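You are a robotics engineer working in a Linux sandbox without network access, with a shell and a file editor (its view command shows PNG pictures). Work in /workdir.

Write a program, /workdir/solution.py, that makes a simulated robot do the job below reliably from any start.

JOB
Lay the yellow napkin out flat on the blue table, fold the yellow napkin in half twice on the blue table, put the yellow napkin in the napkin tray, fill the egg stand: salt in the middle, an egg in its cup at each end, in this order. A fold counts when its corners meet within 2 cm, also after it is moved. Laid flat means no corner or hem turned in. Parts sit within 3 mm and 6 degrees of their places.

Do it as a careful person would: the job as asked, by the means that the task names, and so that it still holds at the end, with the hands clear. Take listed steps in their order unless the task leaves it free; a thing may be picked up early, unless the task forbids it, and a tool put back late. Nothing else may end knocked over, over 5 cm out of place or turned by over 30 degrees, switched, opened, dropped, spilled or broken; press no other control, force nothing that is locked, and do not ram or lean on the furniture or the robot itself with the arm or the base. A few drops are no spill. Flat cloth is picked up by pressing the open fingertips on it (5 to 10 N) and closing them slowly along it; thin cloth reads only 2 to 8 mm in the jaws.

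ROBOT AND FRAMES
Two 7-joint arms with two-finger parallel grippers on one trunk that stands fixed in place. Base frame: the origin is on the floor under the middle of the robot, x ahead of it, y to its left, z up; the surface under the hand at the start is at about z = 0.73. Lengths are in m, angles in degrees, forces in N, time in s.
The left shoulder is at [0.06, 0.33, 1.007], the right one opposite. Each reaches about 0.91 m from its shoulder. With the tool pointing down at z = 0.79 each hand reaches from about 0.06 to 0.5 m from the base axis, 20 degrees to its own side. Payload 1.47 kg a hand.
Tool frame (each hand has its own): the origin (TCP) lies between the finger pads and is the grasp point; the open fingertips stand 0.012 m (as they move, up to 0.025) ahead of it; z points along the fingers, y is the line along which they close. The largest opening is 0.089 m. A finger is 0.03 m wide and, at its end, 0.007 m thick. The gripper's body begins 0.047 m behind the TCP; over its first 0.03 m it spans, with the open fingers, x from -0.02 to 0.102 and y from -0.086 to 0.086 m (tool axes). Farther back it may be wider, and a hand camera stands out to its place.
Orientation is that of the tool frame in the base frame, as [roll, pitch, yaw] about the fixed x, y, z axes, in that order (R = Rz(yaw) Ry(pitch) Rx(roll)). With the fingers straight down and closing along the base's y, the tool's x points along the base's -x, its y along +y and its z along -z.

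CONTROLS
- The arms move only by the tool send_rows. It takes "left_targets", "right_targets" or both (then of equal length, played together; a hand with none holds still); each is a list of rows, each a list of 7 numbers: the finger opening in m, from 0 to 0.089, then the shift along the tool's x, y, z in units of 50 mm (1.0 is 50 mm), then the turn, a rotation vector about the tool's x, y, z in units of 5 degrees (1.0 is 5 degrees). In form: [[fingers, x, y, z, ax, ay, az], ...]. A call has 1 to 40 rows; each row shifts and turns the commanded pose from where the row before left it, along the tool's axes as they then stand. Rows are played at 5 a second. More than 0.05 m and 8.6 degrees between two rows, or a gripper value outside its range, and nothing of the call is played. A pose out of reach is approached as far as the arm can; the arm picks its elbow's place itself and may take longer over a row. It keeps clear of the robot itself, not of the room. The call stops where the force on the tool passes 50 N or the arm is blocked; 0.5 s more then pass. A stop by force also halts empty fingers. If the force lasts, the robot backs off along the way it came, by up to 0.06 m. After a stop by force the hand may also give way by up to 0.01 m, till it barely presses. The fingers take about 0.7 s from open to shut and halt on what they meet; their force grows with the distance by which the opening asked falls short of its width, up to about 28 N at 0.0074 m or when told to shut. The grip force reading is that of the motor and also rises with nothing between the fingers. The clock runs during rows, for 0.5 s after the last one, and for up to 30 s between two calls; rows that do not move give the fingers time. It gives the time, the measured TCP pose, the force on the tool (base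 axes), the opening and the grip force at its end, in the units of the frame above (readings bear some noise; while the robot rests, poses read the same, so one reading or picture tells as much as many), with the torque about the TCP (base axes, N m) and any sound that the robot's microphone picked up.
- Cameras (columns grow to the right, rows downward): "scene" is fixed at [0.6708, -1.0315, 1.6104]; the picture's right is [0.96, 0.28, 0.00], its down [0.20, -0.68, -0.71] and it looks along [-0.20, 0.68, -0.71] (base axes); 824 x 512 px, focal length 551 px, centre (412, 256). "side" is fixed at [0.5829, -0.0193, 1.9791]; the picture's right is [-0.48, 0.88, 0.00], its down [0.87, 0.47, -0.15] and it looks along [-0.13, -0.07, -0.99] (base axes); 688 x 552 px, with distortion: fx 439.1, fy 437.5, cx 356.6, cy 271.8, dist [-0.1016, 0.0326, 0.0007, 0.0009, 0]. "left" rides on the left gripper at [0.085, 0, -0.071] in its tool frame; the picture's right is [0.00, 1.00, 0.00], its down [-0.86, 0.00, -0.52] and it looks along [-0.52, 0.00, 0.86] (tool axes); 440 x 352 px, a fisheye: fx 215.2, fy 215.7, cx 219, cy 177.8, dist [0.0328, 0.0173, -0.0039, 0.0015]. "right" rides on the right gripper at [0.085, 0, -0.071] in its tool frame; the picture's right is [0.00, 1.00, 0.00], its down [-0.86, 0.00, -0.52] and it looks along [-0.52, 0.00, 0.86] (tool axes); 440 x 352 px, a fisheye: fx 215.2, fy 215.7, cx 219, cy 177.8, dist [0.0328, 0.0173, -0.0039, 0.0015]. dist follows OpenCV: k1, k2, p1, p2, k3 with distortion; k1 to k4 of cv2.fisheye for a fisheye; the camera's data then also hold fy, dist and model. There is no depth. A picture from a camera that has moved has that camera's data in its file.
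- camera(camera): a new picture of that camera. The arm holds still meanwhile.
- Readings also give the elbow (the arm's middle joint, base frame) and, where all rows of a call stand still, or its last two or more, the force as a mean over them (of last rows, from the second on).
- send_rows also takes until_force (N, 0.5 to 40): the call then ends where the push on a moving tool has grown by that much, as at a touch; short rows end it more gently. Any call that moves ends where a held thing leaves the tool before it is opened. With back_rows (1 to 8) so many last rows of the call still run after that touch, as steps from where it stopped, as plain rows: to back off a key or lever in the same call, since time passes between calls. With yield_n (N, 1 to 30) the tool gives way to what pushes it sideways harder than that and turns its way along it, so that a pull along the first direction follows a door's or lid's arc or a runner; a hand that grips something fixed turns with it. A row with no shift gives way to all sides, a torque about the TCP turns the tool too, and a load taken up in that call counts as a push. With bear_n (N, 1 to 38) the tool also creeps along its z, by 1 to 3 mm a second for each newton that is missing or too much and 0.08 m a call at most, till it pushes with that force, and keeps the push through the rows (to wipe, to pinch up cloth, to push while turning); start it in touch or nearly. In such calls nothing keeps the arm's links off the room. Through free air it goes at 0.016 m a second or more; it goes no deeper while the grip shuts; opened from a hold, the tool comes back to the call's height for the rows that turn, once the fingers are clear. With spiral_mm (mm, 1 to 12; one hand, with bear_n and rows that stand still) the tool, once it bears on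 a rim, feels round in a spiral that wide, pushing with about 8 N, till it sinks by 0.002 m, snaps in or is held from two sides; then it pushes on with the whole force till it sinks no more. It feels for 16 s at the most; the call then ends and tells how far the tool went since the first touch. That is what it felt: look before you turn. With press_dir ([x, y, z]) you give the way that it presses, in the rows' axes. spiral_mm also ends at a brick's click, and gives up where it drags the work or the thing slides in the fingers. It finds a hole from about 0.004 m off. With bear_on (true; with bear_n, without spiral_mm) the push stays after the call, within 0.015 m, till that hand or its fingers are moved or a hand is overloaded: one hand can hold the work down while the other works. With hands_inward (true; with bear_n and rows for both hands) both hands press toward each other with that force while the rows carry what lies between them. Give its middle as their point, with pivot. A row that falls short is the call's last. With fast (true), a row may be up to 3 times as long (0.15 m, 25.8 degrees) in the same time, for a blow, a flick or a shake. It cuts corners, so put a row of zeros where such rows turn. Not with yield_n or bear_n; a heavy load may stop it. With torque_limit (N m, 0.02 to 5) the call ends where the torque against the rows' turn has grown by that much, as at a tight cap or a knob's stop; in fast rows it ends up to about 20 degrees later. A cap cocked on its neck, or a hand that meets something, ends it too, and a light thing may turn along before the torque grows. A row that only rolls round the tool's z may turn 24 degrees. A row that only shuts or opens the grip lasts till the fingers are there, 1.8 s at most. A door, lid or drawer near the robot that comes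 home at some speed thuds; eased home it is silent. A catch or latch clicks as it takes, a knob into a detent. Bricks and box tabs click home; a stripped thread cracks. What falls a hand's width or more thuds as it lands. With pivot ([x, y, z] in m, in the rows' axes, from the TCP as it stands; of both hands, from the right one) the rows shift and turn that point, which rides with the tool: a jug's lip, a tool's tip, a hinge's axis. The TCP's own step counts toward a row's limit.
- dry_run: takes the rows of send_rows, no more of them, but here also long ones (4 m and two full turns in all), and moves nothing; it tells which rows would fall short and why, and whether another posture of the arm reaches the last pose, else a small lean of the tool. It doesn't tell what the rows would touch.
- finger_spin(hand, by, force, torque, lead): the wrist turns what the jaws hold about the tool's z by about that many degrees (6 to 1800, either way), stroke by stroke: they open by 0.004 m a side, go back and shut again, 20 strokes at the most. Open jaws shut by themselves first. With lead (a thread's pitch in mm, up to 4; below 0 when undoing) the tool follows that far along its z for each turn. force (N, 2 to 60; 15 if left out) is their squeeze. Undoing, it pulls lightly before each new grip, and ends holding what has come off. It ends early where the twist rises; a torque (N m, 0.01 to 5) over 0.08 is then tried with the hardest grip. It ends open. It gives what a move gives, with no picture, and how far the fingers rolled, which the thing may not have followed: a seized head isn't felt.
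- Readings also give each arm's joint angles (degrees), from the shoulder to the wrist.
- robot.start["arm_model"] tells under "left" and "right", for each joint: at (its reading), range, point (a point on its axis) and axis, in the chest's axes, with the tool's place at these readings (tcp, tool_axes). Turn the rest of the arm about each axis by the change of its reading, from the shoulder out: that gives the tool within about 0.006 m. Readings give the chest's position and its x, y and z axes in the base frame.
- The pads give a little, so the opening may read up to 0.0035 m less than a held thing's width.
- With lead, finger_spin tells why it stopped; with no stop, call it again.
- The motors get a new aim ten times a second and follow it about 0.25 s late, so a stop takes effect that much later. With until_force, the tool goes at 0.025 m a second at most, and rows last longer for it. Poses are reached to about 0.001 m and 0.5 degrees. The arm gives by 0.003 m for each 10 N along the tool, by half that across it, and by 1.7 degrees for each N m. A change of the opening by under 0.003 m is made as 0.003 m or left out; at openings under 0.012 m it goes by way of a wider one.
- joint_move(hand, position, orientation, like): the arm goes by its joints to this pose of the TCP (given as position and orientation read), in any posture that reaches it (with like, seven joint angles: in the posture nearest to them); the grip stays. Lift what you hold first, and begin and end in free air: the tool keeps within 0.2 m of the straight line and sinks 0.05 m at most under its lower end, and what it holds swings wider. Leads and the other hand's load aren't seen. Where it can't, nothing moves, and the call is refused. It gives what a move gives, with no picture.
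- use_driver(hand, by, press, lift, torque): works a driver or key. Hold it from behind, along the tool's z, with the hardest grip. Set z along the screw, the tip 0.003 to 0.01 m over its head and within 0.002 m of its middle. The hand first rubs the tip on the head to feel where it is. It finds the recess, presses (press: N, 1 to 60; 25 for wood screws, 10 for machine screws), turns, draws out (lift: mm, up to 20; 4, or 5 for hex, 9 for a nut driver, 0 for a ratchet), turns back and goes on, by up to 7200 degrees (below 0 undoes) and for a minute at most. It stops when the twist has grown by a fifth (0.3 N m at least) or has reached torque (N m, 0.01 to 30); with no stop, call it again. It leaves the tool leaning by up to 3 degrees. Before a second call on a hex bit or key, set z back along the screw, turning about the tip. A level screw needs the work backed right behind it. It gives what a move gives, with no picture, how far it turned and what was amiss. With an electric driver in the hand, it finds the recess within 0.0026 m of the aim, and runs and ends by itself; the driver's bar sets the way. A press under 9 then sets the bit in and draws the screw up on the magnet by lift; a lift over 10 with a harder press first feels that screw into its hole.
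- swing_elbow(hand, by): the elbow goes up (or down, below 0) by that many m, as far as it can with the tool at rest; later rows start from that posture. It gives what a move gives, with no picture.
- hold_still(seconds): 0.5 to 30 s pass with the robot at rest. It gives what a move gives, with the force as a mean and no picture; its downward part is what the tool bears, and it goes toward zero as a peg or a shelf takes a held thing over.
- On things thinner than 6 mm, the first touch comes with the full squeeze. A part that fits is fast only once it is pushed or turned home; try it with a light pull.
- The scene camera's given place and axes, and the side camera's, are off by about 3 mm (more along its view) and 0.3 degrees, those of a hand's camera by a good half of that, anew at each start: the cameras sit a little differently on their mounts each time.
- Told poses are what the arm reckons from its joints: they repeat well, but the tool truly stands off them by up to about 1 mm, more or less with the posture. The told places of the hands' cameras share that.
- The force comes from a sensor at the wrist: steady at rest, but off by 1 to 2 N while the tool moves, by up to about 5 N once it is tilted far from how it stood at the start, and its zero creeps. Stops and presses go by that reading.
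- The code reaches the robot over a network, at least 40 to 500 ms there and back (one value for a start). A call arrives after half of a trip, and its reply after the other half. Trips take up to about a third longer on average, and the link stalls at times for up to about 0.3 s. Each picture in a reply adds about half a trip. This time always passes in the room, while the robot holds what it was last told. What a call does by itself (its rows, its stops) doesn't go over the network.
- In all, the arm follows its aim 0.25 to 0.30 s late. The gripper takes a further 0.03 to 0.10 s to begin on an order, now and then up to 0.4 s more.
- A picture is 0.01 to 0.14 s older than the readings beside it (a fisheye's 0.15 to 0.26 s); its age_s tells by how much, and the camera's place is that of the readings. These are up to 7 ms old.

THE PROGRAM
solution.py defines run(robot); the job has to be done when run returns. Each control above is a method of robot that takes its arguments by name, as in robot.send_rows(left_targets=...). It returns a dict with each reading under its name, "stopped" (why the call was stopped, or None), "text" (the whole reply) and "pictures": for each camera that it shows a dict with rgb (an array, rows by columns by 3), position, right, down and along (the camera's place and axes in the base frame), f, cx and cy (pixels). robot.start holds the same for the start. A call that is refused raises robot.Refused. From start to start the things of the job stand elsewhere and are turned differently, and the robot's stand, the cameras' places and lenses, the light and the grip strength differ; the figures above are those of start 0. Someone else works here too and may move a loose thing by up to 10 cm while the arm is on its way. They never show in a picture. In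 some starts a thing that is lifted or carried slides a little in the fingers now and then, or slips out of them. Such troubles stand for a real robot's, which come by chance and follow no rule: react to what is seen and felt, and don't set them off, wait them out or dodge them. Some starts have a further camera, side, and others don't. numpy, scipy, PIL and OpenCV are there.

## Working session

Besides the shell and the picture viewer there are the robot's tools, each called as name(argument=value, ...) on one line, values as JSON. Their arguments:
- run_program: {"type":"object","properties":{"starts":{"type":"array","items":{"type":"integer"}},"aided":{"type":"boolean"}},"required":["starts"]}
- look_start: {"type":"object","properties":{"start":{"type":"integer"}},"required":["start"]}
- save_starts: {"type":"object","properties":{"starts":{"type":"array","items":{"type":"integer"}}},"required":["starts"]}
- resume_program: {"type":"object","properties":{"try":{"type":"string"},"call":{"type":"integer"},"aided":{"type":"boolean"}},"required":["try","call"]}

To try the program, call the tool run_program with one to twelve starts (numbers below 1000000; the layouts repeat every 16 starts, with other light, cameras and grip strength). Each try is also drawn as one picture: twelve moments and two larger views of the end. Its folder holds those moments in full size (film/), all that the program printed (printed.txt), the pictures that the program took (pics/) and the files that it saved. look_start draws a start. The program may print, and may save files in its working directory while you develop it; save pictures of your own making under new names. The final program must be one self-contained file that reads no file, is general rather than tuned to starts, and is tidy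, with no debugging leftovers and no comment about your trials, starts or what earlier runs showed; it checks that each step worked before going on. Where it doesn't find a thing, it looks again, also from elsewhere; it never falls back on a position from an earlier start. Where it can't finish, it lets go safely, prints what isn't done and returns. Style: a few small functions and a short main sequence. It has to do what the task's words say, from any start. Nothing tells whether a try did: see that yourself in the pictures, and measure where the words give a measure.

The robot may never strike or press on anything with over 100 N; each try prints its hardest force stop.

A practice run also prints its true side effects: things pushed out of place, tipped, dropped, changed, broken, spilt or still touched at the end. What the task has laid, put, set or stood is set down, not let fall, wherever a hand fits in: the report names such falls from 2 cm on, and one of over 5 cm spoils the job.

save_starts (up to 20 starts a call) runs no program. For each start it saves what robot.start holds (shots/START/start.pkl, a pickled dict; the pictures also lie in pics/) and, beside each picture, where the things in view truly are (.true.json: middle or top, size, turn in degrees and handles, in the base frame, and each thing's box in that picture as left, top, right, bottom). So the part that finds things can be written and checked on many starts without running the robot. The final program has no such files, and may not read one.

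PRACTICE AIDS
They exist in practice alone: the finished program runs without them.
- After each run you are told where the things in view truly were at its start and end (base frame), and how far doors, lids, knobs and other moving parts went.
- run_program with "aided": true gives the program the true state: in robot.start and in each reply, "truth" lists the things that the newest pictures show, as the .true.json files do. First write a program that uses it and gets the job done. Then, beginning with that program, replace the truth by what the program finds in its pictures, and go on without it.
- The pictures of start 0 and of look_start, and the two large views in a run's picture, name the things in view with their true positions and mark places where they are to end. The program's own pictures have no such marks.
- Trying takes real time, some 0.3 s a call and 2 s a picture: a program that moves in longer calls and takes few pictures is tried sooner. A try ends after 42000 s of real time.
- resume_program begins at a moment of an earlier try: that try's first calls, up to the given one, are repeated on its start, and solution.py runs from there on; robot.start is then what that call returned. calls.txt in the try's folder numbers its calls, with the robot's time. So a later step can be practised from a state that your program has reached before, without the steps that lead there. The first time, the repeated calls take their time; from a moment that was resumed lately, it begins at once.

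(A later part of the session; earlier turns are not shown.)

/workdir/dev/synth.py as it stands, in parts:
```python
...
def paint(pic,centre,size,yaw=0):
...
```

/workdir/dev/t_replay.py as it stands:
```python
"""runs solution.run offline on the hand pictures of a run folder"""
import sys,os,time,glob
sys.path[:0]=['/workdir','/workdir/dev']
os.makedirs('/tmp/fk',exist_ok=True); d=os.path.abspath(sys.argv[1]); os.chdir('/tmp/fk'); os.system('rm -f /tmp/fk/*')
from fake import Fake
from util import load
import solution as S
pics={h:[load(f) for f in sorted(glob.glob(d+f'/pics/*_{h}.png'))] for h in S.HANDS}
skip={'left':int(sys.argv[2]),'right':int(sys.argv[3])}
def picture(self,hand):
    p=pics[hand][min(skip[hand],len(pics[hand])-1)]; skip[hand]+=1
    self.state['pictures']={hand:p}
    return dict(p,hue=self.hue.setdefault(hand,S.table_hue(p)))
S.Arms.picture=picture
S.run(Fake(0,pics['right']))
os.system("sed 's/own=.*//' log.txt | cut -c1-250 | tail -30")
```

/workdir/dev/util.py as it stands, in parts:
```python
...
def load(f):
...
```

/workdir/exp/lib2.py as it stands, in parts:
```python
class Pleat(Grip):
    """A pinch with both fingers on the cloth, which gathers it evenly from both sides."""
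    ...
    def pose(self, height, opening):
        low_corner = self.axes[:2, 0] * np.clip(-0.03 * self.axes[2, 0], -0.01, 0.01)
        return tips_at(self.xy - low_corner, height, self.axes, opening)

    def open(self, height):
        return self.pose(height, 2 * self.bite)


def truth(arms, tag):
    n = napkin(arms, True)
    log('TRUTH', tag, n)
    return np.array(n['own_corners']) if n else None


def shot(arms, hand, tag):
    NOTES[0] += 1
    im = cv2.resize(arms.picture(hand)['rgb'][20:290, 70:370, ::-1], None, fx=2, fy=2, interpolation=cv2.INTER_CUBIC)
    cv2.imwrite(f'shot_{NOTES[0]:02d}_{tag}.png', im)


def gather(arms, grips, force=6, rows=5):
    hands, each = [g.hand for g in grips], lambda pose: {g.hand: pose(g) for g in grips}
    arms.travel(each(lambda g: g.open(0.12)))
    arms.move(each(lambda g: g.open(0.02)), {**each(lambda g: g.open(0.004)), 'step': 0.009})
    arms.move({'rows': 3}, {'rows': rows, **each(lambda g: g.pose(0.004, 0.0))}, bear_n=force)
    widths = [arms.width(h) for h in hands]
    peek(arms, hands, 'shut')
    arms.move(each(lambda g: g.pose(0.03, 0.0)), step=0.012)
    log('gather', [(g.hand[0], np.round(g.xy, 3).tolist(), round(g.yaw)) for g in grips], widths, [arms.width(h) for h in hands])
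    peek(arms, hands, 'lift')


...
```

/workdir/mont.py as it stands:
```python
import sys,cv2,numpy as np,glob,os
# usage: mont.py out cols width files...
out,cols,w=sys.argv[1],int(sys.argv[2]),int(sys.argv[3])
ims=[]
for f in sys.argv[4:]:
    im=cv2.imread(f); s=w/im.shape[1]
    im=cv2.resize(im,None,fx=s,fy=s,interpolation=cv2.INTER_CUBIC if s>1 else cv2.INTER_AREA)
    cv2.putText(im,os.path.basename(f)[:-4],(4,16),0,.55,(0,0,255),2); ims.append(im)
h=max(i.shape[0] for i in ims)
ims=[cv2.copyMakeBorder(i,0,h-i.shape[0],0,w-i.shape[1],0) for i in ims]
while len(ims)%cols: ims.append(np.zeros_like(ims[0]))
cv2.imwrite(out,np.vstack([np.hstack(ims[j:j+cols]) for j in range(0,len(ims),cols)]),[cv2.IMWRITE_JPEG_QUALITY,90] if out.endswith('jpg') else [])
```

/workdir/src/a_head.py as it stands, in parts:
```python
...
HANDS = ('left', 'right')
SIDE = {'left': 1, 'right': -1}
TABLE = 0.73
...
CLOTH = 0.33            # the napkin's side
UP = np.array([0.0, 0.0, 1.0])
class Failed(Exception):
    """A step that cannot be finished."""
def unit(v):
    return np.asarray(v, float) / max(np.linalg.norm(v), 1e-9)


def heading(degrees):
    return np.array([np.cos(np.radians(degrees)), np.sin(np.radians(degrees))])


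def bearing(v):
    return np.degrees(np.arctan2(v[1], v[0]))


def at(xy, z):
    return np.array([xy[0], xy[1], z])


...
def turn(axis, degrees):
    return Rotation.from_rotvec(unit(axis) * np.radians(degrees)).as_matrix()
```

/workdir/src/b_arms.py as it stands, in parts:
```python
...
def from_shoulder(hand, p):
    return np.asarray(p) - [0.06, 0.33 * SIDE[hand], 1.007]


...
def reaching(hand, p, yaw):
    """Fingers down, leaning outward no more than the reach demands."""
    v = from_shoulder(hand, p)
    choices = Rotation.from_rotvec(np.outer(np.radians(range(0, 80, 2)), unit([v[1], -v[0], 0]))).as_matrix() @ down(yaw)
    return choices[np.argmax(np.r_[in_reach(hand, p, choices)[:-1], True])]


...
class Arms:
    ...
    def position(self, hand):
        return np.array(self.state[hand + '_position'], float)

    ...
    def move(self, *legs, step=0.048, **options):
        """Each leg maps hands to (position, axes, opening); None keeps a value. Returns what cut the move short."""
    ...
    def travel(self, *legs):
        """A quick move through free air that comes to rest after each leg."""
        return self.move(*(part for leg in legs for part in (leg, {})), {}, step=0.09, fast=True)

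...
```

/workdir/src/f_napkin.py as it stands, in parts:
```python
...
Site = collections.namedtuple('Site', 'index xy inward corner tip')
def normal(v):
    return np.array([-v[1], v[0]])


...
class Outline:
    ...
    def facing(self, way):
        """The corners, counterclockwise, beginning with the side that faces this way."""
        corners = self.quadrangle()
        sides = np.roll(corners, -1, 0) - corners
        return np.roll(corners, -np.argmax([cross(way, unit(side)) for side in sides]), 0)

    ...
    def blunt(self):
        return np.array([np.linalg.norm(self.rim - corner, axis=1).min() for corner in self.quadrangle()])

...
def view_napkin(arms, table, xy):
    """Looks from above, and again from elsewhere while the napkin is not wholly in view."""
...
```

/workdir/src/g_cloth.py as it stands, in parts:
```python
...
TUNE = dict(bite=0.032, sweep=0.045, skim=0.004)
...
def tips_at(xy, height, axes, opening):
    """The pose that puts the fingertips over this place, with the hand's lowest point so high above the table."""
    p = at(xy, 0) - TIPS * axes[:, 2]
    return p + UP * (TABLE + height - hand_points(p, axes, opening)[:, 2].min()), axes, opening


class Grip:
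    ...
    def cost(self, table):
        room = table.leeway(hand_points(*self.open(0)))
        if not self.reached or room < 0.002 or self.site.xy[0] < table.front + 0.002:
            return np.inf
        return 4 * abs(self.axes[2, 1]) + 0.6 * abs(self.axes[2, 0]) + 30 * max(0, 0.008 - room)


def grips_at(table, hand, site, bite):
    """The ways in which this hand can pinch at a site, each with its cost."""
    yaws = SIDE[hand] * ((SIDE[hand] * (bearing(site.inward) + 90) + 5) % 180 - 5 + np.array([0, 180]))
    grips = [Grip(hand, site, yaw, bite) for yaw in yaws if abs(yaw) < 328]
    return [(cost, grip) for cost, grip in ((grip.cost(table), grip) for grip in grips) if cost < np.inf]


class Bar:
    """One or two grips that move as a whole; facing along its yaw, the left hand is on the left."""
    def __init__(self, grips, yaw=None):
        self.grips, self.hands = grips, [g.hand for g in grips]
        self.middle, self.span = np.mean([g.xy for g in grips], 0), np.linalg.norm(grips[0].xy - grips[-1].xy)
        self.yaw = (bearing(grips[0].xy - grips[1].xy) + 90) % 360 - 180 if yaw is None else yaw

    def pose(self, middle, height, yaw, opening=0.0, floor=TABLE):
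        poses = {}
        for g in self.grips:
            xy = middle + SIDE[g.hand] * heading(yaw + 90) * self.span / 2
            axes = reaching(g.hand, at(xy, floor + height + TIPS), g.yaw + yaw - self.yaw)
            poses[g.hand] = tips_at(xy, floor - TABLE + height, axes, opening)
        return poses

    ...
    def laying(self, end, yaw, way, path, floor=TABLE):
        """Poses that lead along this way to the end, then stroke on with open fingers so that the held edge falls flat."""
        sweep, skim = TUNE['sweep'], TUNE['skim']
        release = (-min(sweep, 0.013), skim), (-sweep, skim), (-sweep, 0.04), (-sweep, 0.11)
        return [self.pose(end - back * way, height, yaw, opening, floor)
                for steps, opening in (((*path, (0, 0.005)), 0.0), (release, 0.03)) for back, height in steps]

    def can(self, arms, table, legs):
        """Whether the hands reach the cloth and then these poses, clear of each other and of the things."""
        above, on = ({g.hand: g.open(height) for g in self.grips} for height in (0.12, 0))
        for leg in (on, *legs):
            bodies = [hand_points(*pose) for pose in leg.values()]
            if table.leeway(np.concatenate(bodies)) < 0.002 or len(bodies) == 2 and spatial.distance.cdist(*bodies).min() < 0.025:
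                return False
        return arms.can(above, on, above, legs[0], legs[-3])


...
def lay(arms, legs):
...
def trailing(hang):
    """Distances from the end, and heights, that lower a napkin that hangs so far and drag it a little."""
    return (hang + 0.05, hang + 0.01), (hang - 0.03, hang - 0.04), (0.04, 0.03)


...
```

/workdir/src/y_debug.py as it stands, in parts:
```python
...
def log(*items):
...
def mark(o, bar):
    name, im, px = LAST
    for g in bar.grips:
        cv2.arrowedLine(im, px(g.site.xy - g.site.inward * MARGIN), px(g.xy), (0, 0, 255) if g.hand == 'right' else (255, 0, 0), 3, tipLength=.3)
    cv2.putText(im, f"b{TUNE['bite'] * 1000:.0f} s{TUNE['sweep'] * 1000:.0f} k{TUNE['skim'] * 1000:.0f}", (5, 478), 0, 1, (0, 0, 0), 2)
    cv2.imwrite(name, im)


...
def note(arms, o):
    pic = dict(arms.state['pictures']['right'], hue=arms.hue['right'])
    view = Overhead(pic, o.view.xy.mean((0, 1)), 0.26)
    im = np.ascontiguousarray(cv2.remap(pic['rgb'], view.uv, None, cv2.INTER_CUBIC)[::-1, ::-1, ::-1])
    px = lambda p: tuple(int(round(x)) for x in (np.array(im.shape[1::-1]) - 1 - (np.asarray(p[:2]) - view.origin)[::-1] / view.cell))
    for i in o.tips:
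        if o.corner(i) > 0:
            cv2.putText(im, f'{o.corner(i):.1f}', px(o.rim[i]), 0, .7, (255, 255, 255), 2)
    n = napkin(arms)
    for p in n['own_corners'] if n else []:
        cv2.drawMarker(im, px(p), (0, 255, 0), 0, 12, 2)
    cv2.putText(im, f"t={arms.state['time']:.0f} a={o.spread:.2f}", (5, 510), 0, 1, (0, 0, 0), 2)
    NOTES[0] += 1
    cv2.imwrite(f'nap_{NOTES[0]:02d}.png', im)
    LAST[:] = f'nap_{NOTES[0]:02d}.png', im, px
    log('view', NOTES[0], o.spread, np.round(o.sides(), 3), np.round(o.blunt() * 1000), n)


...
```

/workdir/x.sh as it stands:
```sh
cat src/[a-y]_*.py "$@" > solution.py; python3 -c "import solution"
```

```bash
cd /workdir; python3 - <<'E'
p='src/g_cloth.py'; s=open(p).read()
s=s.replace("""        self.yaw = (bearing(grips[0].xy - grips[1].xy) + 90) % 360 - 180 if yaw is None else yaw
""","""        self.yaw = (bearing(grips[0].xy - grips[1].xy) + 90) % 360 - 180 if yaw is None else yaw
""")
s=s.replace("xy = middle + SIDE[g.hand] * heading(yaw + 90) * self.span / 2","xy = middle + turn(UP, yaw - self.yaw)[:2, :2] @ unit(g.xy - self.middle) * self.span / 2")
open(p,'w').write(s)
p='src/y_debug.py'; s=open(p).read()
s=s.replace("np.round(o.blunt() * 1000), n)","np.round(o.blunt() * 1000), n)\n    log('joints', *(np.round(arms.state[h + '_joint angles']).astype(int) for h in HANDS))")
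open(p,'w').write(s)
E
cat >> exp/lib2.py <<'E'


def unwind(arms):
    for hand in HANDS:
        q = arms.state[hand + '_joint angles']
        if abs(q[0]) > 90:
            v = from_shoulder(hand, arms.position(hand))
            inward = -SIDE[hand] * bearing(v)
            like = [inward, 10, 0, q[3], 0, q[5], q[6]]
            try:
                arms.state.update(arms.robot.joint_move(hand=hand, position=arms.state[hand + '_position'], orientation=arms.state[hand + '_orientation'], like=like))
                log('UNWOUND', hand, np.round(q), np.round(arms.state[hand + '_joint angles']))
            except arms.robot.Refused as e:
                log('REFUSED', str(e))


def pleats_at(table, hand, site, bite):
    yaws = SIDE[hand] * ((SIDE[hand] * (bearing(site.inward) + 90) + 5) % 180 - 5 + np.array([180, 0]))
    return [(0, g) for g in (Pleat(hand, site, yaw, bite) for yaw in yaws) if g.cost(table) < np.inf]


def quarter(arms, table, patch, outline, open_hand, bite=0.032, inset=0.012, offset=0.015, sign=-1):
    a, b, c, d = outline.facing(-patch.away)
    ends = {'left': (a + d) / 2, 'right': (b + c) / 2}
    other = 'left' if open_hand == 'right' else 'right'
    across = unit(ends[other] - ends[open_hand])
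    yaw = bearing(ends['left'] - ends['right']) - 90
    way = sign * heading(yaw)
    options = {open_hand: grips_at(table, open_hand, Site(0, ends[open_hand] - offset * way, across, 0, 0), bite),
               other: pleats_at(table, other, Site(0, ends[other] - inset * across, way, 0, 0), 0.02)}
    for (_, l), (_, r) in itertools.product(options['left'], options['right']):
        bar = Bar([l, r], yaw)
        hang = CLOTH / 2
        end = bar.middle + way * ((patch.centre - bar.middle) @ way + CLOTH / 4 - 0.018)
        legs = bar.laying(end, yaw, way, trailing(hang))
        if bar.can(arms, table, legs):
            mark(outline, bar)
            gather(arms, bar.grips)
            arms.move(bar.pose(bar.middle, hang + 0.02, bar.yaw), step=0.02)
            truth(arms, 'up')
            lay(arms, legs)
            return True
    raise Failed('no room')


def ferry(arms, table, patch, outline, site, goal, floor=TABLE, bite=0.032):
    reach = np.linalg.norm(site.xy - outline.middle)
    hang = 2 * reach - bite
    for _, grip in sorted(grips_at(table, 'right', site, bite), key=lambda pair: pair[0]):
        bar = Bar([grip], bearing(site.inward))
        way = unit(site.xy - outline.middle)
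        end = goal + way * (reach - bite)
        path = (hang + 0.01, hang + 0.045), (hang + 0.01, hang + 0.005), (hang - 0.04, hang - 0.04), (0.03, 0.03)
        legs = bar.laying(end, bar.yaw, way, path, floor)
        if bar.can(arms, table, legs):
            mark(outline, bar)
            gather(arms, [grip])
            arms.move(bar.pose(0.7 * bar.middle + 0.3 * outline.middle, 0.08, bar.yaw), bar.pose(outline.middle, hang + 0.06, bar.yaw),
                      legs[0], {'rows': 2}, step=0.03)
            truth(arms, 'carried')
            lay(arms, legs)
            return True
    raise Failed('no room to ferry')


def side_site(outline, way, share=0.5):
    a, b, c, d = outline.facing(way)
    return Site(0, a + share * (b - a), normal(unit(b - a)), 0, 0)
E
cat > exp/e18.py <<'E'


def main(arms, table, patch):
    TUNE.update(sweep=0.0, skim=0.005)
    outline = view_napkin(arms, table, patch.centre)
    unwind(arms)
    quarter(arms, table, patch, outline, 'right')
    for way in ((1, 0), (0, -1)):
        outline = view_napkin(arms, table, patch.centre)
        unwind(arms)
        if outline.blunt().max() > 0.025:
            return
        ferry(arms, table, patch, outline, side_site(outline, np.array(way)), patch.centre)
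    view_napkin(arms, table, patch.centre)
E
sh x.sh exp/lib2.py exp/e18.py; ls runs/017_start12/pics | grep png | tr '\n' ' '; mkdir -p /tmp/rp/pics; rm -f /tmp/rp/pics/*; cp runs/016_start12/pics/08[23]* runs/016_start12/pics/079* runs/016_start12/pics/077* /tmp/rp/pics/
```

```text
077_right.png 079_left.png 082_left.png 083_right.png 086_right.png 092_left.png 093_right.png 095_left.png 096_right.png 098_scene.png 100_scene.png 102_left.png 103_right.png 105_left.png 106_right.png 110_right.png 116_left.png 117_right.png 119_left.png 120_right.png 122_scene.png 124_scene.png 126_left.png 127_right.png 129_left.png 130_right.png 134_right.png 142_right.png 145_right.png 148_right.png 151_right.png 
```

```bash
cd /workdir; rm -f /tmp/rp/pics/*; cp runs/017_start12/pics/{077,079,082,083,110}* /tmp/rp/pics/; python3 - <<'E'
import sys; sys.path[:0]=['/workdir','/workdir/dev']
from util import load; from synth import paint; import cv2,shutil
p=paint(load('/workdir/runs/017_start12/pics/110_right.png'),(.6,-.01),(.165,.165),0)
cv2.imwrite('/tmp/rp/pics/111_right.png',p['rgb'][...,::-1]); shutil.copy('/tmp/rp/pics/110_right.json','/tmp/rp/pics/111_right.json')
E
sed -i "s/^S.Arms.picture=picture/S.Arms.picture=picture; S.peek=S.shot=lambda *a:0/" dev/t_replay.py; python3 dev/t_replay.py /tmp/rp 0 1
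```

```text
   7.0 view 1 0.502 [0.159, 0.34, 0.166, 0.331] [1.0, 4.0, 3.0, 3.0] 
   7.0 joints [33, -9, 8, 110, 1, 79, -140] [58, -43, -33, 127, -22, 90, -147]
  15.6 gather [('l', [0.602, 0.063], 269), ('r', [0.615, -0.055], -1)] [0.002, 0.002] [0.002, 0.002]
  18.2 TRUTH up 
  28.8 view 2 0.249 [0.165, 0.165, 0.165, 0.165] [2.0, 2.0, 2.0, 2.0] 
  28.8 joints [33, -9, 8, 110, 1, 79, -140] [58, -43, -33, 127, -22, 90, -147]
  36.6 gather [('r', [0.65, -0.009], -90)] [0.002] [0.002]
  39.8 TRUTH carried 
  48.4 view 3 0.249 [0.165, 0.165, 0.165, 0.165] [2.0, 2.0, 2.0, 2.0] 
  48.4 joints [33, -9, 8, 110, 1, 79, -140] [58, -43, -33, 127, -22, 90, -147]
  57.0 gather [('r', [0.6, -0.06], 0)] [0.002] [0.002]
  60.4 TRUTH carried 
  69.8 view 4 0.249 [0.165, 0.165, 0.165, 0.165] [2.0, 2.0, 2.0, 2.0] 
  69.8 joints [33, -9, 8, 110, 1, 79, -140] [58, -43, -33, 127, -22, 90, -147]
```

resume_program(try="017_start12", call=90, aided=true)

```text
start 12: the program ran to its end; ended at 191 s after 28 calls; force stops 0; side effects: none; picture: runs/018_start12/film.png
truly, at the start (base frame, m): yellow napkin middle [0.696, -0.058, 0.748], its own corners [[0.765, -0.05, 0.731], [0.751, -0.138, 0.738], [0.677, -0.128, 0.738], [0.694, 0.047, 0.731]], 20% lying open; blue table top [0.701, -0.065, 0.73], turned -90.0 degrees; tray top [0.678, -0.331, 0.736], turned -109.0 degrees; egg cup middle [0.597, 0.397, 0.753], turned 177.0 degrees; boiled egg middle [0.516, 0.381, 0.758], turned -133.0 degrees; egg cup middle [0.755, 0.12, 0.753], turned 128.0 degrees; boiled egg middle [0.442, 0.225, 0.758], turned -25.0 degrees; salt shaker middle [0.603, 0.241, 0.76], turned 26.0 degrees; pulp egg holder middle [0.5, 0.27, 0.74], turned -90.0 degrees; napkin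 tray middle [0.678, -0.331, 0.744], turned -109.0 degrees
truly, at the end (base frame, m): yellow napkin middle [0.584, -0.051, 0.743], its own corners [[0.604, -0.098, 0.733], [0.58, -0.148, 0.731], [0.618, -0.14, 0.733], [0.607, -0.09, 0.733]], 22% lying open; blue table top [0.701, -0.065, 0.73], turned -90.0 degrees; tray top [0.678, -0.331, 0.736], turned -109.0 degrees; egg cup middle [0.597, 0.397, 0.753], turned 177.0 degrees; boiled egg middle [0.516, 0.381, 0.758], turned -133.0 degrees; egg cup middle [0.616, 0.319, 0.753], turned 98.0 degrees; boiled egg middle [0.442, 0.225, 0.758], turned -25.0 degrees; salt shaker middle [0.603, 0.241, 0.76], turned 26.0 degrees; pulp egg holder middle [0.5, 0.27, 0.74], turned -90.0 degrees
truly, parts that move: terrace window handle turns from 0 (shut) to 90 (open) degrees: 0 at the start, 0 to 0 on the way, 0 at the end
```

```bash
cd /workdir; cat runs/018_start12/log.txt | cut -c1-250; cat > dev/show.sh <<'E'
# sheet of napkin views and peeks of one run folder
python3 mont.py v/a.png 5 384 $1/nap_*; python3 mont.py v/b.png 5 384 $(ls $1/peek_* $1/shot_* 2>/dev/null | sort -t_ -k3); python3 -c "
import cv2,numpy as np
cv2.imwrite('v/m.jpg',np.vstack([cv2.imread('v/a.png'),cv2.imread('v/b.png')]))"
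E
sh dev/show.sh runs/018_start12
```

```text
 161.9 view 1 0.504 [0.158, 0.34, 0.167, 0.331] [0.0, 4.0, 4.0, 4.0] own=[[0.775, -0.088, 0.741], [0.44, -0.086, 0.74], [0.43, -0.078, 0.731], [0.766, -0.089, 0.732]] top=0.754 open=0.48
 161.9 joints [55, -40, -35, 129, -22, 86, 118] [176, -55, -92, 52, -60, 110, 142]
 166.3 UNWOUND right [176.0, -55.0, -92.0, 52.0, -60.0, 110.0, 142.0] [24.0, 32.0, 10.0, 55.0, -5.0, 94.0, 122.0]
 175.8 gather [('l', [0.602, 0.064], 270), ('r', [0.616, -0.055], 0)] [0.0013, 0.0032] [0.0008, 0.0027]
 178.6 TRUTH up own=[[0.602, -0.124, 0.849], [0.605, -0.12, 0.817], [0.633, -0.082, 0.799], [0.61, -0.069, 0.821]] top=0.945 open=0.15
 190.3 view 6 0.227 [0.189, 0.223, 0.13, 0.203] [56.0, 19.0, 33.0, 2.0] own=[[0.604, -0.098, 0.733], [0.58, -0.148, 0.731], [0.618, -0.14, 0.733], [0.607, -0.09, 0.733]] top=0.777 open=0.22
 190.3 joints [60, -42, -38, 129, -24, 87, 121] [23, 31, 11, 56, -6, 93, 122]
```

View /workdir/v/m.jpg

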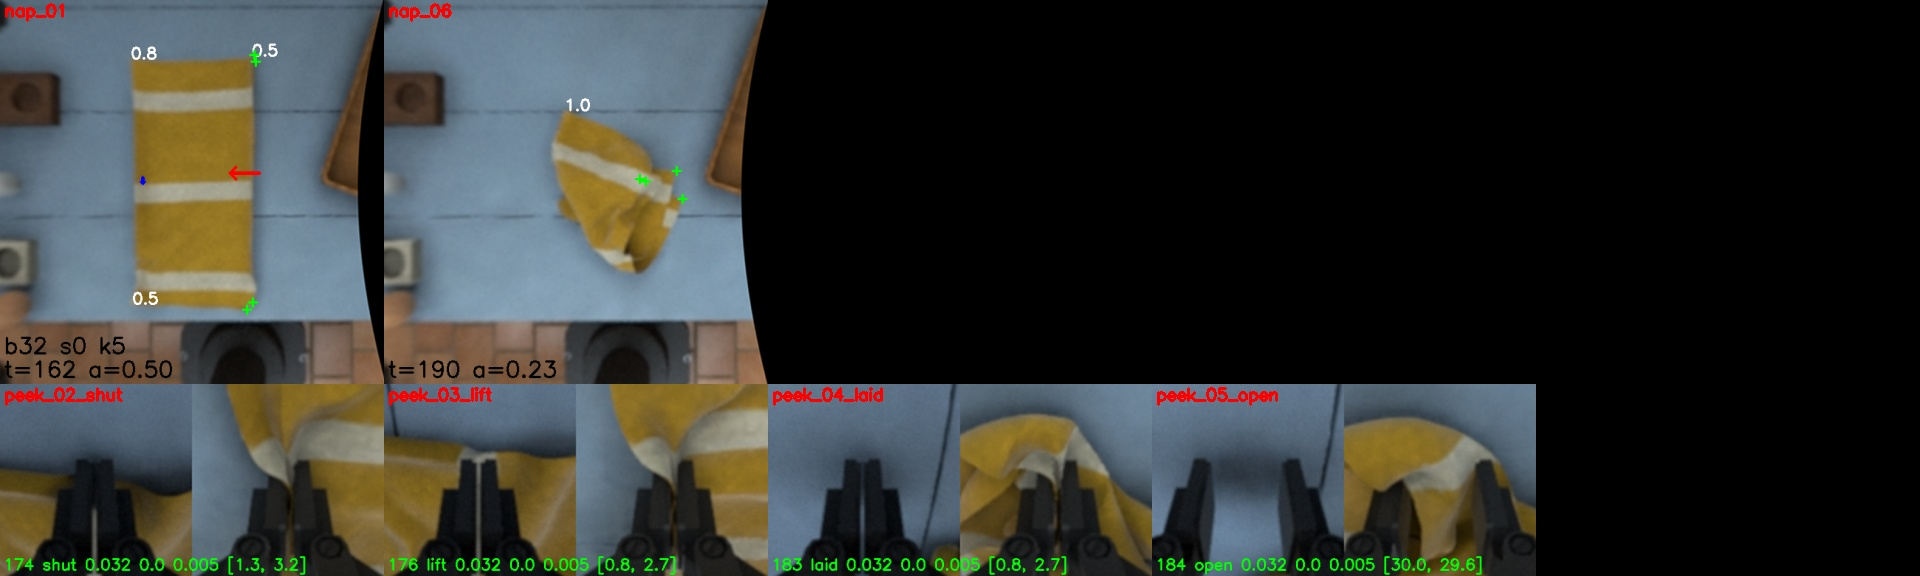

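```bash
cd /workdir
sed -i "s/quarter(arms, table, patch, outline, 'right')/quarter(arms, table, patch, outline, 'right', inset=0.026)/" exp/e18.py; sed -i "s/def gather(arms, grips, force=6, rows=5)/def gather(arms, grips, force=8, rows=6)/" exp/lib2.py; sh x.sh exp/lib2.py exp/e18.py
```

```text
(no output)
```

resume_program(try="017_start12", call=90, aided=true)

```text
start 12: the program ran to its end; ended at 165 s after 8 calls; force stops 0; side effects: none; picture: runs/019_start12/film.png
truly, at the start (base frame, m): yellow napkin middle [0.696, -0.058, 0.748], its own corners [[0.765, -0.05, 0.731], [0.751, -0.138, 0.738], [0.677, -0.128, 0.738], [0.694, 0.047, 0.731]], 20% lying open; blue table top [0.701, -0.065, 0.73], turned -90.0 degrees; tray top [0.678, -0.331, 0.736], turned -109.0 degrees; egg cup middle [0.597, 0.397, 0.753], turned 177.0 degrees; boiled egg middle [0.516, 0.381, 0.758], turned -133.0 degrees; egg cup middle [0.755, 0.12, 0.753], turned 128.0 degrees; boiled egg middle [0.442, 0.225, 0.758], turned -25.0 degrees; salt shaker middle [0.603, 0.241, 0.76], turned 26.0 degrees; pulp egg holder middle [0.5, 0.27, 0.74], turned -90.0 degrees; napkin tray middle [0.678, -0.331, 0.744], turned -109.0 degrees
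truly, at the end (base frame, m): yellow napkin middle [0.603, -0.01, 0.733], its own corners [[0.775, -0.088, 0.741], [0.44, -0.086, 0.74], [0.43, -0.078, 0.731], [0.766, -0.089, 0.732]], 48% lying open; blue table top [0.701, -0.065, 0.73], turned -90.0 degrees; tray top [0.678, -0.331, 0.736], turned -109.0 degrees; egg cup middle [0.597, 0.397, 0.753], turned 177.0 degrees; boiled egg middle [0.516, 0.381, 0.758], turned -133.0 degrees; egg cup middle [0.616, 0.319, 0.753], turned 98.0 degrees; boiled egg middle [0.442, 0.225, 0.758], turned -25.0 degrees; salt shaker middle [0.603, 0.241, 0.76], turned 26.0 degrees; pulp egg holder middle [0.5, 0.27, 0.74], turned -90.0 degrees
truly, parts that move: terrace window handle turns from 0 (shut) to 90 (open) degrees: 0 at the start, 0 to 0 on the way, 0 at the end
```

```bash
cd /workdir; cat runs/019_start12/log.txt | cut -c1-250; sh dev/show.sh runs/019_start12
```

```text
 161.0 view 1 0.505 [0.158, 0.34, 0.167, 0.332] [1.0, 4.0, 3.0, 3.0] own=[[0.775, -0.088, 0.741], [0.44, -0.086, 0.74], [0.43, -0.078, 0.731], [0.766, -0.089, 0.732]] top=0.754 open=0.48
 161.0 joints [55, -40, -35, 129, -22, 86, 119] [175, -58, -85, 53, -66, 112, 144]
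 165.4 UNWOUND right [175.0, -58.0, -85.0, 53.0, -66.0, 112.0, 144.0] [20.0, 31.0, 15.0, 57.0, -8.0, 93.0, 123.0]
 165.4     ~~~~^^^^^^^^^^^^^^^   File "solution.py", line 1501, in main     quarter(arms, table, patch, outline, 'right', inset=0.026)     ~~~~~~~^^^^^^^^^^^^^^^^^^^^^^^^^^^^^^^^^^^^^^^^^^^^^^^^^^^   File "solution.py", line 1469, in quarter     raisTraceback (most recent call last):
  File "/workdir/mont.py", line 9, in <module>
    h=max(i.shape[0] for i in ims)
ValueError: max() iterable argument is empty
```

View /workdir/v/m.jpg

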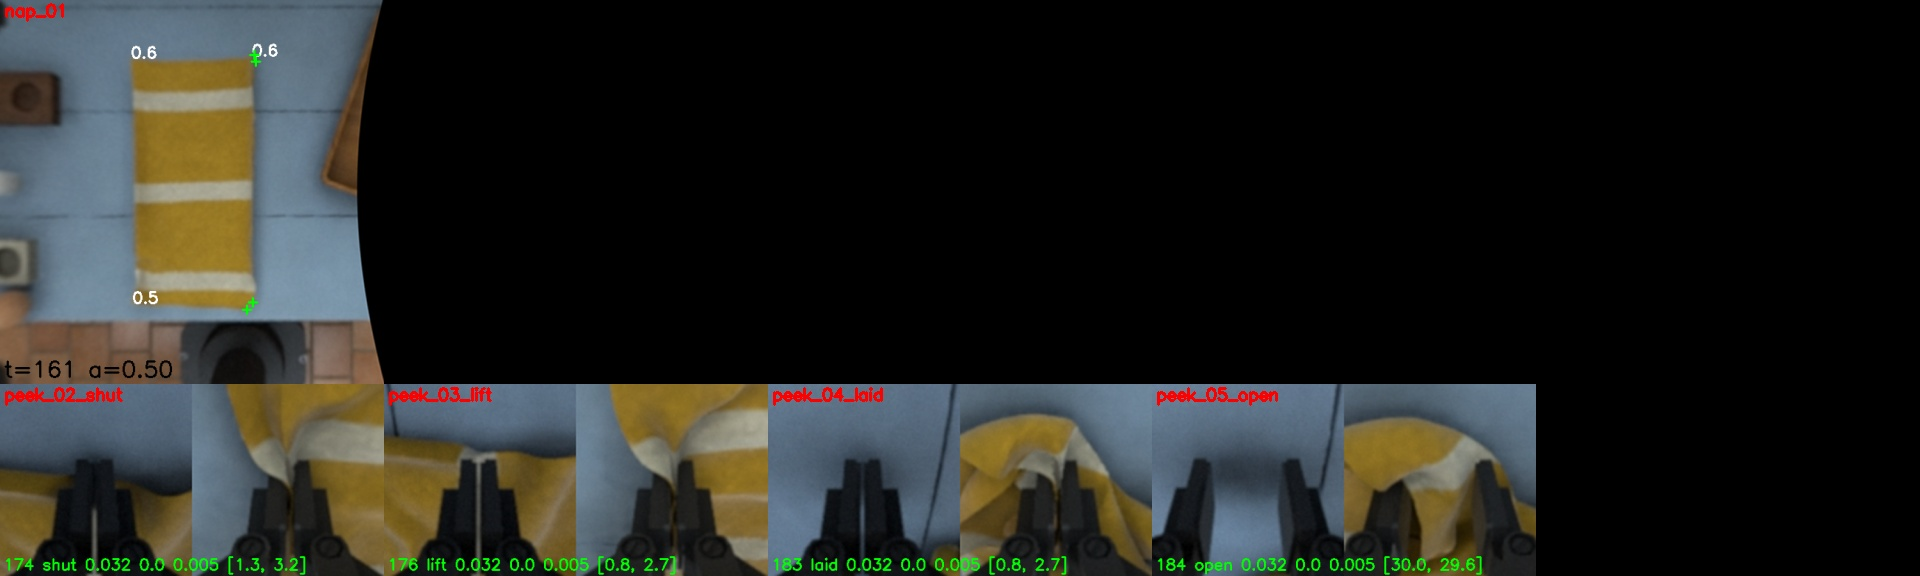

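```bash
cd /workdir; sed -i "s/spatial.distance.cdist(\*bodies).min() < 0.025/spatial.distance.cdist(*bodies).min() < 0.008/" src/g_cloth.py; sh x.sh exp/lib2.py exp/e18.py;  python3 dev/t_replay.py /tmp/rp 0 1 | head -4; sed -i '1a rm -f v/b.png' dev/show.sh
```

```text
   7.0 view 1 0.502 [0.159, 0.34, 0.166, 0.331] [1.0, 4.0, 3.0, 3.0] 
   7.0 joints [33, -9, 8, 110, 1, 79, -140] [58, -43, -33, 127, -22, 90, -147]
  15.8 gather [('l', [0.602, 0.049], 269), ('r', [0.615, -0.055], -1)] [0.002, 0.002] [0.002, 0.002]
  18.4 TRUTH up 
```

resume_program(try="017_start12", call=90, aided=true)

```text
start 12: the program ran to its end; ended at 239 s after 60 calls; force stops 0; side effects: none; picture: runs/020_start12/film.png
truly, at the start (base frame, m): yellow napkin middle [0.696, -0.058, 0.748], its own corners [[0.765, -0.05, 0.731], [0.751, -0.138, 0.738], [0.677, -0.128, 0.738], [0.694, 0.047, 0.731]], 20% lying open; blue table top [0.701, -0.065, 0.73], turned -90.0 degrees; tray top [0.678, -0.331, 0.736], turned -109.0 degrees; egg cup middle [0.597, 0.397, 0.753], turned 177.0 degrees; boiled egg middle [0.516, 0.381, 0.758], turned -133.0 degrees; egg cup middle [0.755, 0.12, 0.753], turned 128.0 degrees; boiled egg middle [0.442, 0.225, 0.758], turned -25.0 degrees; salt shaker middle [0.603, 0.241, 0.76], turned 26.0 degrees; pulp egg holder middle [0.5, 0.27, 0.74], turned -90.0 degrees; napkin tray middle [0.678, -0.331, 0.744], turned -109.0 degrees
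truly, at the end (base frame, m): yellow napkin middle [0.57, 0.012, 0.74], its own corners [[0.704, -0.02, 0.74], [0.594, -0.054, 0.731], [0.641, -0.053, 0.731], [0.623, 0.086, 0.731]], 24% lying open; blue table top [0.701, -0.065, 0.73], turned -90.0 degrees; tray top [0.678, -0.331, 0.736], turned -109.0 degrees; egg cup middle [0.597, 0.397, 0.753], turned 177.0 degrees; boiled egg middle [0.516, 0.381, 0.758], turned -133.0 degrees; egg cup middle [0.616, 0.319, 0.753], turned 98.0 degrees; boiled egg middle [0.442, 0.225, 0.758], turned -25.0 degrees; salt shaker middle [0.603, 0.241, 0.76], turned 26.0 degrees; pulp egg holder middle [0.5, 0.27, 0.74], turned -90.0 degrees
truly, parts that move: terrace window handle turns from 0 (shut) to 90 (open) degrees: 0 at the start, 0 to 0 on the way, 0 at the end
```

```bash
cd /workdir; cat runs/020_start12/log.txt | cut -c1-250; sh dev/show.sh runs/020_start12
```

```text
 160.8 view 1 0.504 [0.158, 0.34, 0.168, 0.331] [1.0, 4.0, 3.0, 3.0] own=[[0.775, -0.088, 0.741], [0.44, -0.086, 0.74], [0.43, -0.078, 0.731], [0.766, -0.089, 0.732]] top=0.754 open=0.48
 160.8 joints [55, -40, -35, 129, -22, 86, 119] [175, -57, -88, 52, -64, 111, 144]
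 165.7 UNWOUND right [175.0, -57.0, -88.0, 52.0, -64.0, 111.0, 144.0] [21.0, 31.0, 14.0, 56.0, -7.0, 93.0, 123.0]
 176.5 gather [('l', [0.602, 0.05], 270), ('r', [0.616, -0.055], 0)] [0.0044, 0.0053] [0.0023, 0.0023]
 179.4 TRUTH up own=[[0.72, 0.018, 0.854], [0.541, -0.063, 0.81], [0.597, -0.089, 0.782], [0.663, -0.075, 0.808]] top=0.949 open=0.16
 191.9 view 6 0.273 [0.208, 0.168, 0.157, 0.173] [19.0, 17.0, 3.0, 7.0] own=[[0.677, -0.01, 0.731], [0.569, -0.065, 0.731], [0.609, -0.084, 0.734], [0.666, -0.071, 0.733]] top=0.767 open=0.27
 191.9 joints [59, -42, -37, 128, -24, 87, 121] [21, 32, 14, 56, -8, 93, 123]
 201.3 gather [('r', [0.638, 0.011], -82)] [0.0021] [0.0021]
 204.8 TRUTH carried own=[[0.5, -0.034, 0.945], [0.569, -0.065, 0.731], [0.612, -0.081, 0.733], [0.597, 0.065, 0.747]] top=0.945 open=0.2
 214.6 view 11 0.245 [0.206, 0.114, 0.165, 0.197] [13.0, 9.0, 0.0, 18.0] own=[[0.68, -0.061, 0.74], [0.569, -0.065, 0.731], [0.612, -0.082, 0.734], [0.62, 0.064, 0.745]] top=0.769 open=0.24
 214.6 joints [59, -42, -37, 129, -24, 87, 121] [23, 32, 12, 56, -6, 93, 122]
 225.2 gather [('r', [0.574, -0.046], 4)] [0.008] [0.0036]
 228.3 TRUTH carried own=[[0.685, 0.099, 0.884], [0.577, 0.081, 0.893], [0.624, 0.081, 0.906], [0.624, 0.103, 0.769]] top=0.925 open=0.09
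 238.8 view 16 0.251 [0.205, 0.211, 0.112, 0.169] [19.0, 23.0, 2.0, 2.0] own=[[0.704, -0.02, 0.74], [0.594, -0.054, 0.731], [0.641, -0.053, 0.731], [0.623, 0.086, 0.731]] top=0.767 open=0.24
 238.8 joints [59, -42, -37, 129, -24, 87, 121] [25, 31, 7, 57, -4, 93, 121]
```

View /workdir/v/m.jpg

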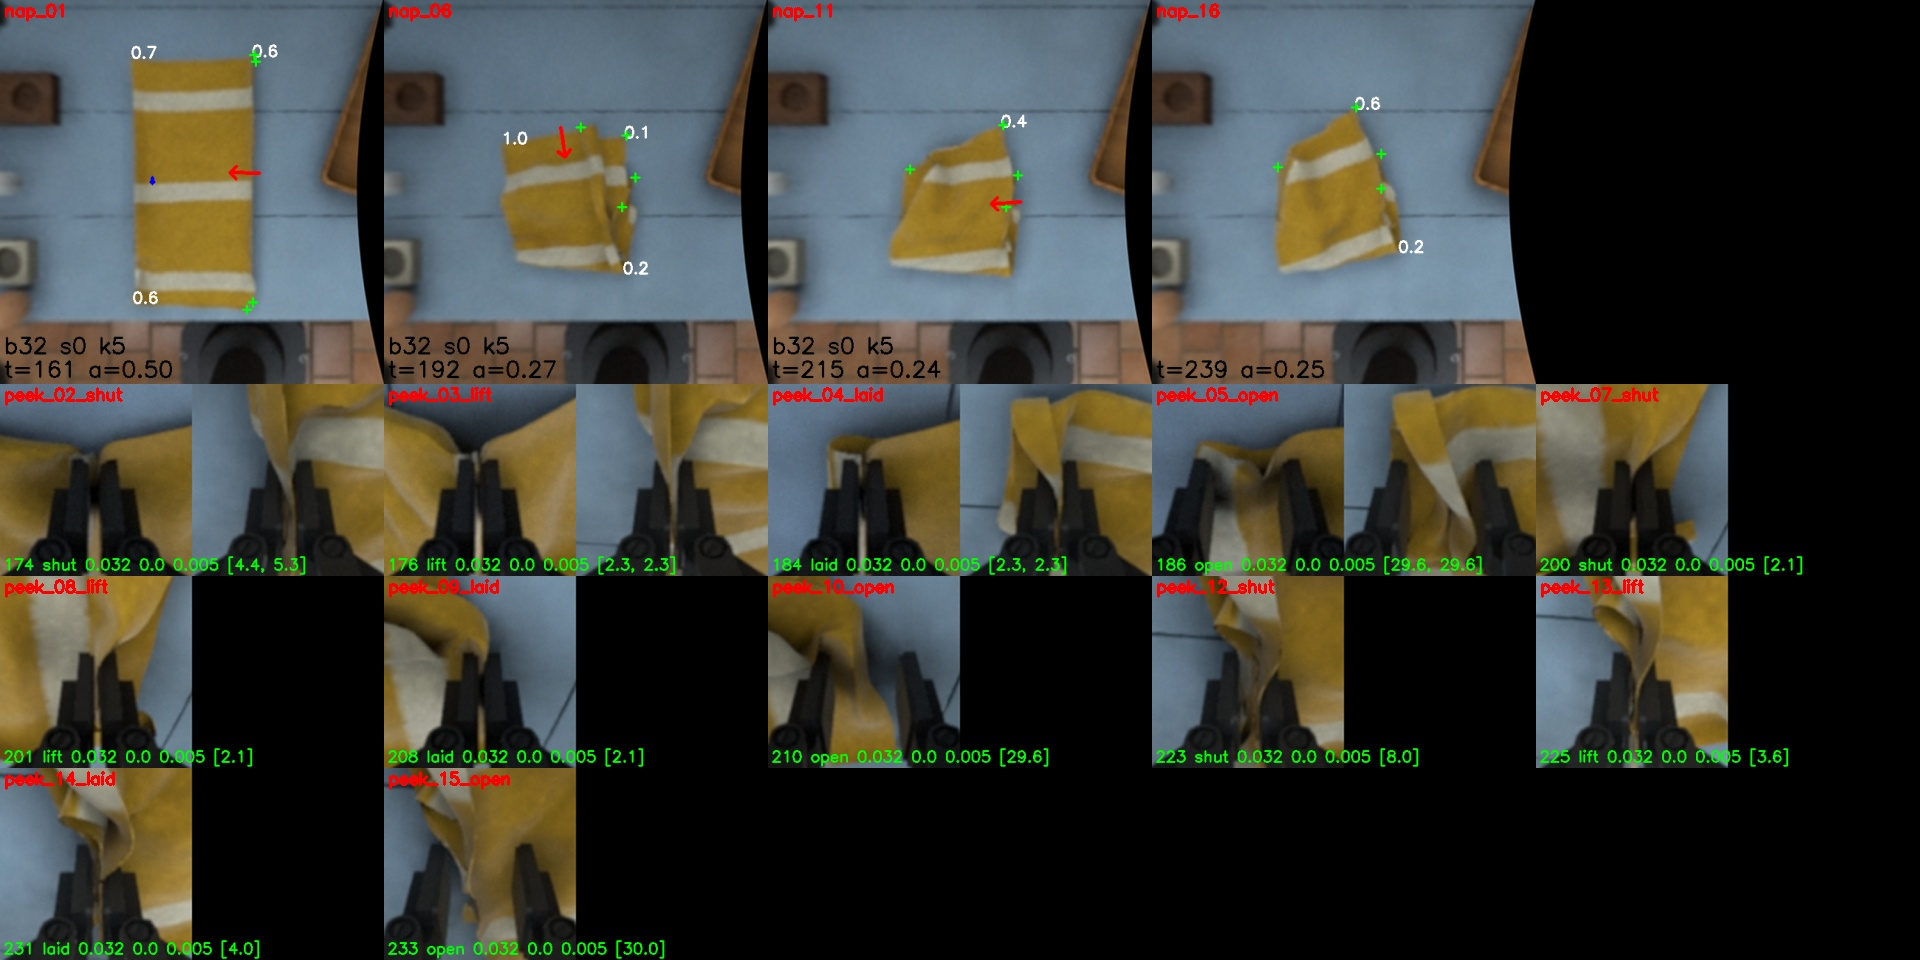

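```bash
cd /workdir
cat >> exp/lib2.py <<'E'


def press(arms, hand, xy, yaw, force, drag=(0, 0), tag='press'):
    axes = reaching(hand, at(xy, 0.76), yaw)
    pose = lambda p, h: {hand: tips_at(p, h, axes, 0.0)}
    arms.travel(pose(xy, 0.1))
    arms.move(pose(xy, 0.035), {'rows': 1})
    shot(arms, hand, 'before')
    arms.move({**pose(xy, 0.004), 'step': 0.009})
    arms.move({'rows': 4}, {**pose(xy + drag, 0.004), 'step': 0.005, 'rows': 3}, bear_n=force)
    log('pressed', arms.state[hand + '_force'], arms.position(hand))
    arms.move({**pose(xy + drag, 0.035), 'step': 0.012}, {'rows': 2})
    shot(arms, hand, tag)
    truth(arms, tag)
    arms.move(pose(xy + drag, 0.1))


def fold_over(arms, table, patch, outline, insets, bite, beyond=0.0):
    a, b, c, d = outline.facing(-patch.away)
    along = unit(b - a)
    sites = [Site(0, xy, normal(along), 1.0, 1.0) for xy in (a + insets[0] * along, b - insets[1] * along)]
    yaw, depth = bearing(d - c) - 90, np.linalg.norm(c + d - a - b) / 2
    l, r = (max(grips_at(table, h, s, bite), key=lambda pair: abs(pair[1].yaw))[1] for h, s in zip(HANDS, sites))
    bar = Bar([l, r])
    end = (c + d) / 2 - (bite - beyond) * heading(yaw) + heading(yaw + 90) * (insets[1] - insets[0]) / 2
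    length = np.linalg.norm(end - bar.middle)
    path = (0.75 * length, 0.2 * depth), (0.5 * length, 0.33 * depth), (0.25 * length, 0.22 * depth), (0.02, 0.025)
    legs = bar.laying(end, yaw, unit(end - bar.middle), path)
    log('can', bar.can(arms, table, legs), bar.span)
    mark(outline, bar)
    gather(arms, bar.grips)
    lay(arms, legs)
E
cat > exp/e21.py <<'E'


def main(arms, table, patch):
    TUNE.update(sweep=0.0, skim=0.008)
    outline = view_napkin(arms, table, patch.centre)
    unwind(arms)
    c = truth(arms, 'start')
    press(arms, 'right', c[0, :2] + (-0.009, 0.014), -90, 9)
    press(arms, 'right', c[1, :2] + (0.03, 0.016), -90, 3, (-0.028, 0), 'wipe')
    outline = view_napkin(arms, table, patch.centre)
    fold_over(arms, table, patch, outline, (0.02, 0.04), 0.03)
    outline = view_napkin(arms, table, patch.centre)
    a, b, c, d = outline.facing(-patch.away)
    press(arms, 'right', c + (-0.012, 0.016), -90, 9)
    outline = view_napkin(arms, table, patch.centre)
E
sh x.sh exp/lib2.py exp/e21.py; cp /tmp/rp/pics/110_right.png /tmp/rp/pics/109_right.png; cp /tmp/rp/pics/110_right.json /tmp/rp/pics/109_right.json;  python3 dev/t_replay.py /tmp/rp 0 1 | grep -v joints
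```

```text
   7.0 view 1 0.502 [0.159, 0.34, 0.166, 0.331] [1.0, 4.0, 3.0, 3.0] 
   7.4 TRUTH start 
  14.8 pressed [0.0, 0.0, 0.0] [0.548, -0.229, 0.76]
  16.8 TRUTH press 
  24.2 pressed [0.0, 0.0, 0.0] [0.501, -0.312, 0.76]
  26.2 TRUTH wipe 
  30.0 view 2 0.502 [0.159, 0.34, 0.166, 0.331] [1.0, 4.0, 3.0, 3.0] 
  30.0 can True 0.099
  37.0 gather [('l', [0.466, 0.053], 268), ('r', [0.462, -0.046], -272)] [0.002, 0.002] [0.002, 0.002]
  45.4 view 3 0.249 [0.165, 0.165, 0.165, 0.165] [2.0, 2.0, 2.0, 2.0] 
  52.8 pressed [0.0, 0.0, 0.0] [0.67, -0.076, 0.76]
  54.8 TRUTH press 
  58.6 view 4 0.249 [0.165, 0.165, 0.165, 0.165] [2.0, 2.0, 2.0, 2.0] 
```

resume_program(try="017_start12", call=90, aided=true)

```text
start 12: the program ran to its end; ended at 191 s after 29 calls; force stops 0; side effects: none; picture: runs/021_start12/film.png
truly, at the start (base frame, m): yellow napkin middle [0.696, -0.058, 0.748], its own corners [[0.765, -0.05, 0.731], [0.751, -0.138, 0.738], [0.677, -0.128, 0.738], [0.694, 0.047, 0.731]], 20% lying open; blue table top [0.701, -0.065, 0.73], turned -90.0 degrees; tray top [0.678, -0.331, 0.736], turned -109.0 degrees; egg cup middle [0.597, 0.397, 0.753], turned 177.0 degrees; boiled egg middle [0.516, 0.381, 0.758], turned -133.0 degrees; egg cup middle [0.755, 0.12, 0.753], turned 128.0 degrees; boiled egg middle [0.442, 0.225, 0.758], turned -25.0 degrees; salt shaker middle [0.603, 0.241, 0.76], turned 26.0 degrees; pulp egg holder middle [0.5, 0.27, 0.74], turned -90.0 degrees; napkin tray middle [0.678, -0.331, 0.744], turned -109.0 degrees
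truly, at the end (base frame, m): yellow napkin middle [0.581, -0.015, 0.733], its own corners [[0.75, -0.1, 0.741], [0.415, -0.088, 0.738], [0.405, -0.077, 0.73], [0.742, -0.1, 0.732]], 48% lying open; blue table top [0.701, -0.065, 0.73], turned -90.0 degrees; tray top [0.678, -0.331, 0.736], turned -109.0 degrees; egg cup middle [0.597, 0.397, 0.753], turned 177.0 degrees; boiled egg middle [0.516, 0.381, 0.758], turned -133.0 degrees; egg cup middle [0.616, 0.319, 0.753], turned 98.0 degrees; boiled egg middle [0.442, 0.225, 0.758], turned -25.0 degrees; salt shaker middle [0.603, 0.241, 0.76], turned 26.0 degrees; pulp egg holder middle [0.5, 0.27, 0.74], turned -90.0 degrees
truly, parts that move: terrace window handle turns from 0 (shut) to 90 (open) degrees: 0 at the start, 0 to 0 on the way, 0 at the end
```

```bash
cd /workdir; cat runs/021_start12/log.txt | grep -v joints | cut -c1-250; sh dev/show.sh runs/021_start12
```

```text
 160.9 view 1 0.504 [0.158, 0.341, 0.167, 0.331] [0.0, 4.0, 4.0, 3.0] own=[[0.775, -0.088, 0.741], [0.44, -0.086, 0.74], [0.43, -0.078, 0.731], [0.766, -0.089, 0.732]] top=0.754 open=0.48
 165.8 UNWOUND right [176.0, -54.0, -94.0, 52.0, -58.0, 108.0, 141.0] [26.0, 31.0, 5.0, 56.0, -2.0, 93.0, 120.0]
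 165.8 TRUTH start own=[[0.775, -0.088, 0.741], [0.44, -0.086, 0.74], [0.43, -0.078, 0.731], [0.766, -0.089, 0.732]] top=0.754 open=0.48
 173.9 pressed [-1.1, -0.2, 8.6] [0.765, -0.0744, 0.7567]
 175.9 TRUTH press own=[[0.776, -0.089, 0.74], [0.442, -0.088, 0.74], [0.431, -0.078, 0.731], [0.767, -0.089, 0.732]] top=0.754 open=0.48
 185.1 pressed [1.1, 0.1, 3.3] [0.4435, -0.07, 0.7562]
 186.8 TRUTH wipe own=[[0.75, -0.1, 0.741], [0.415, -0.088, 0.738], [0.405, -0.077, 0.73], [0.742, -0.1, 0.732]] top=0.753 open=0.48
 191.1 view 6 0.513 [0.345, 0.165, 0.333, 0.162] [8.0, 1.0, 2.0, 1.0] own=[[0.75, -0.1, 0.741], [0.415, -0.088, 0.738], [0.405, -0.077, 0.73], [0.742, -0.1, 0.732]] top=0.753 open=0.48
 191.1   File "solution.py", line 1517, in fold_over     l, r = (max(grips_at(table, h, s, bite), key=lambda pair: abs(pair[1].yaw))[1] for h, s in zip(HANDS, sites))     ^^^^   File "solution.py", line 1517, in <genexpr>     l, r = (max(grips_at(tab
```

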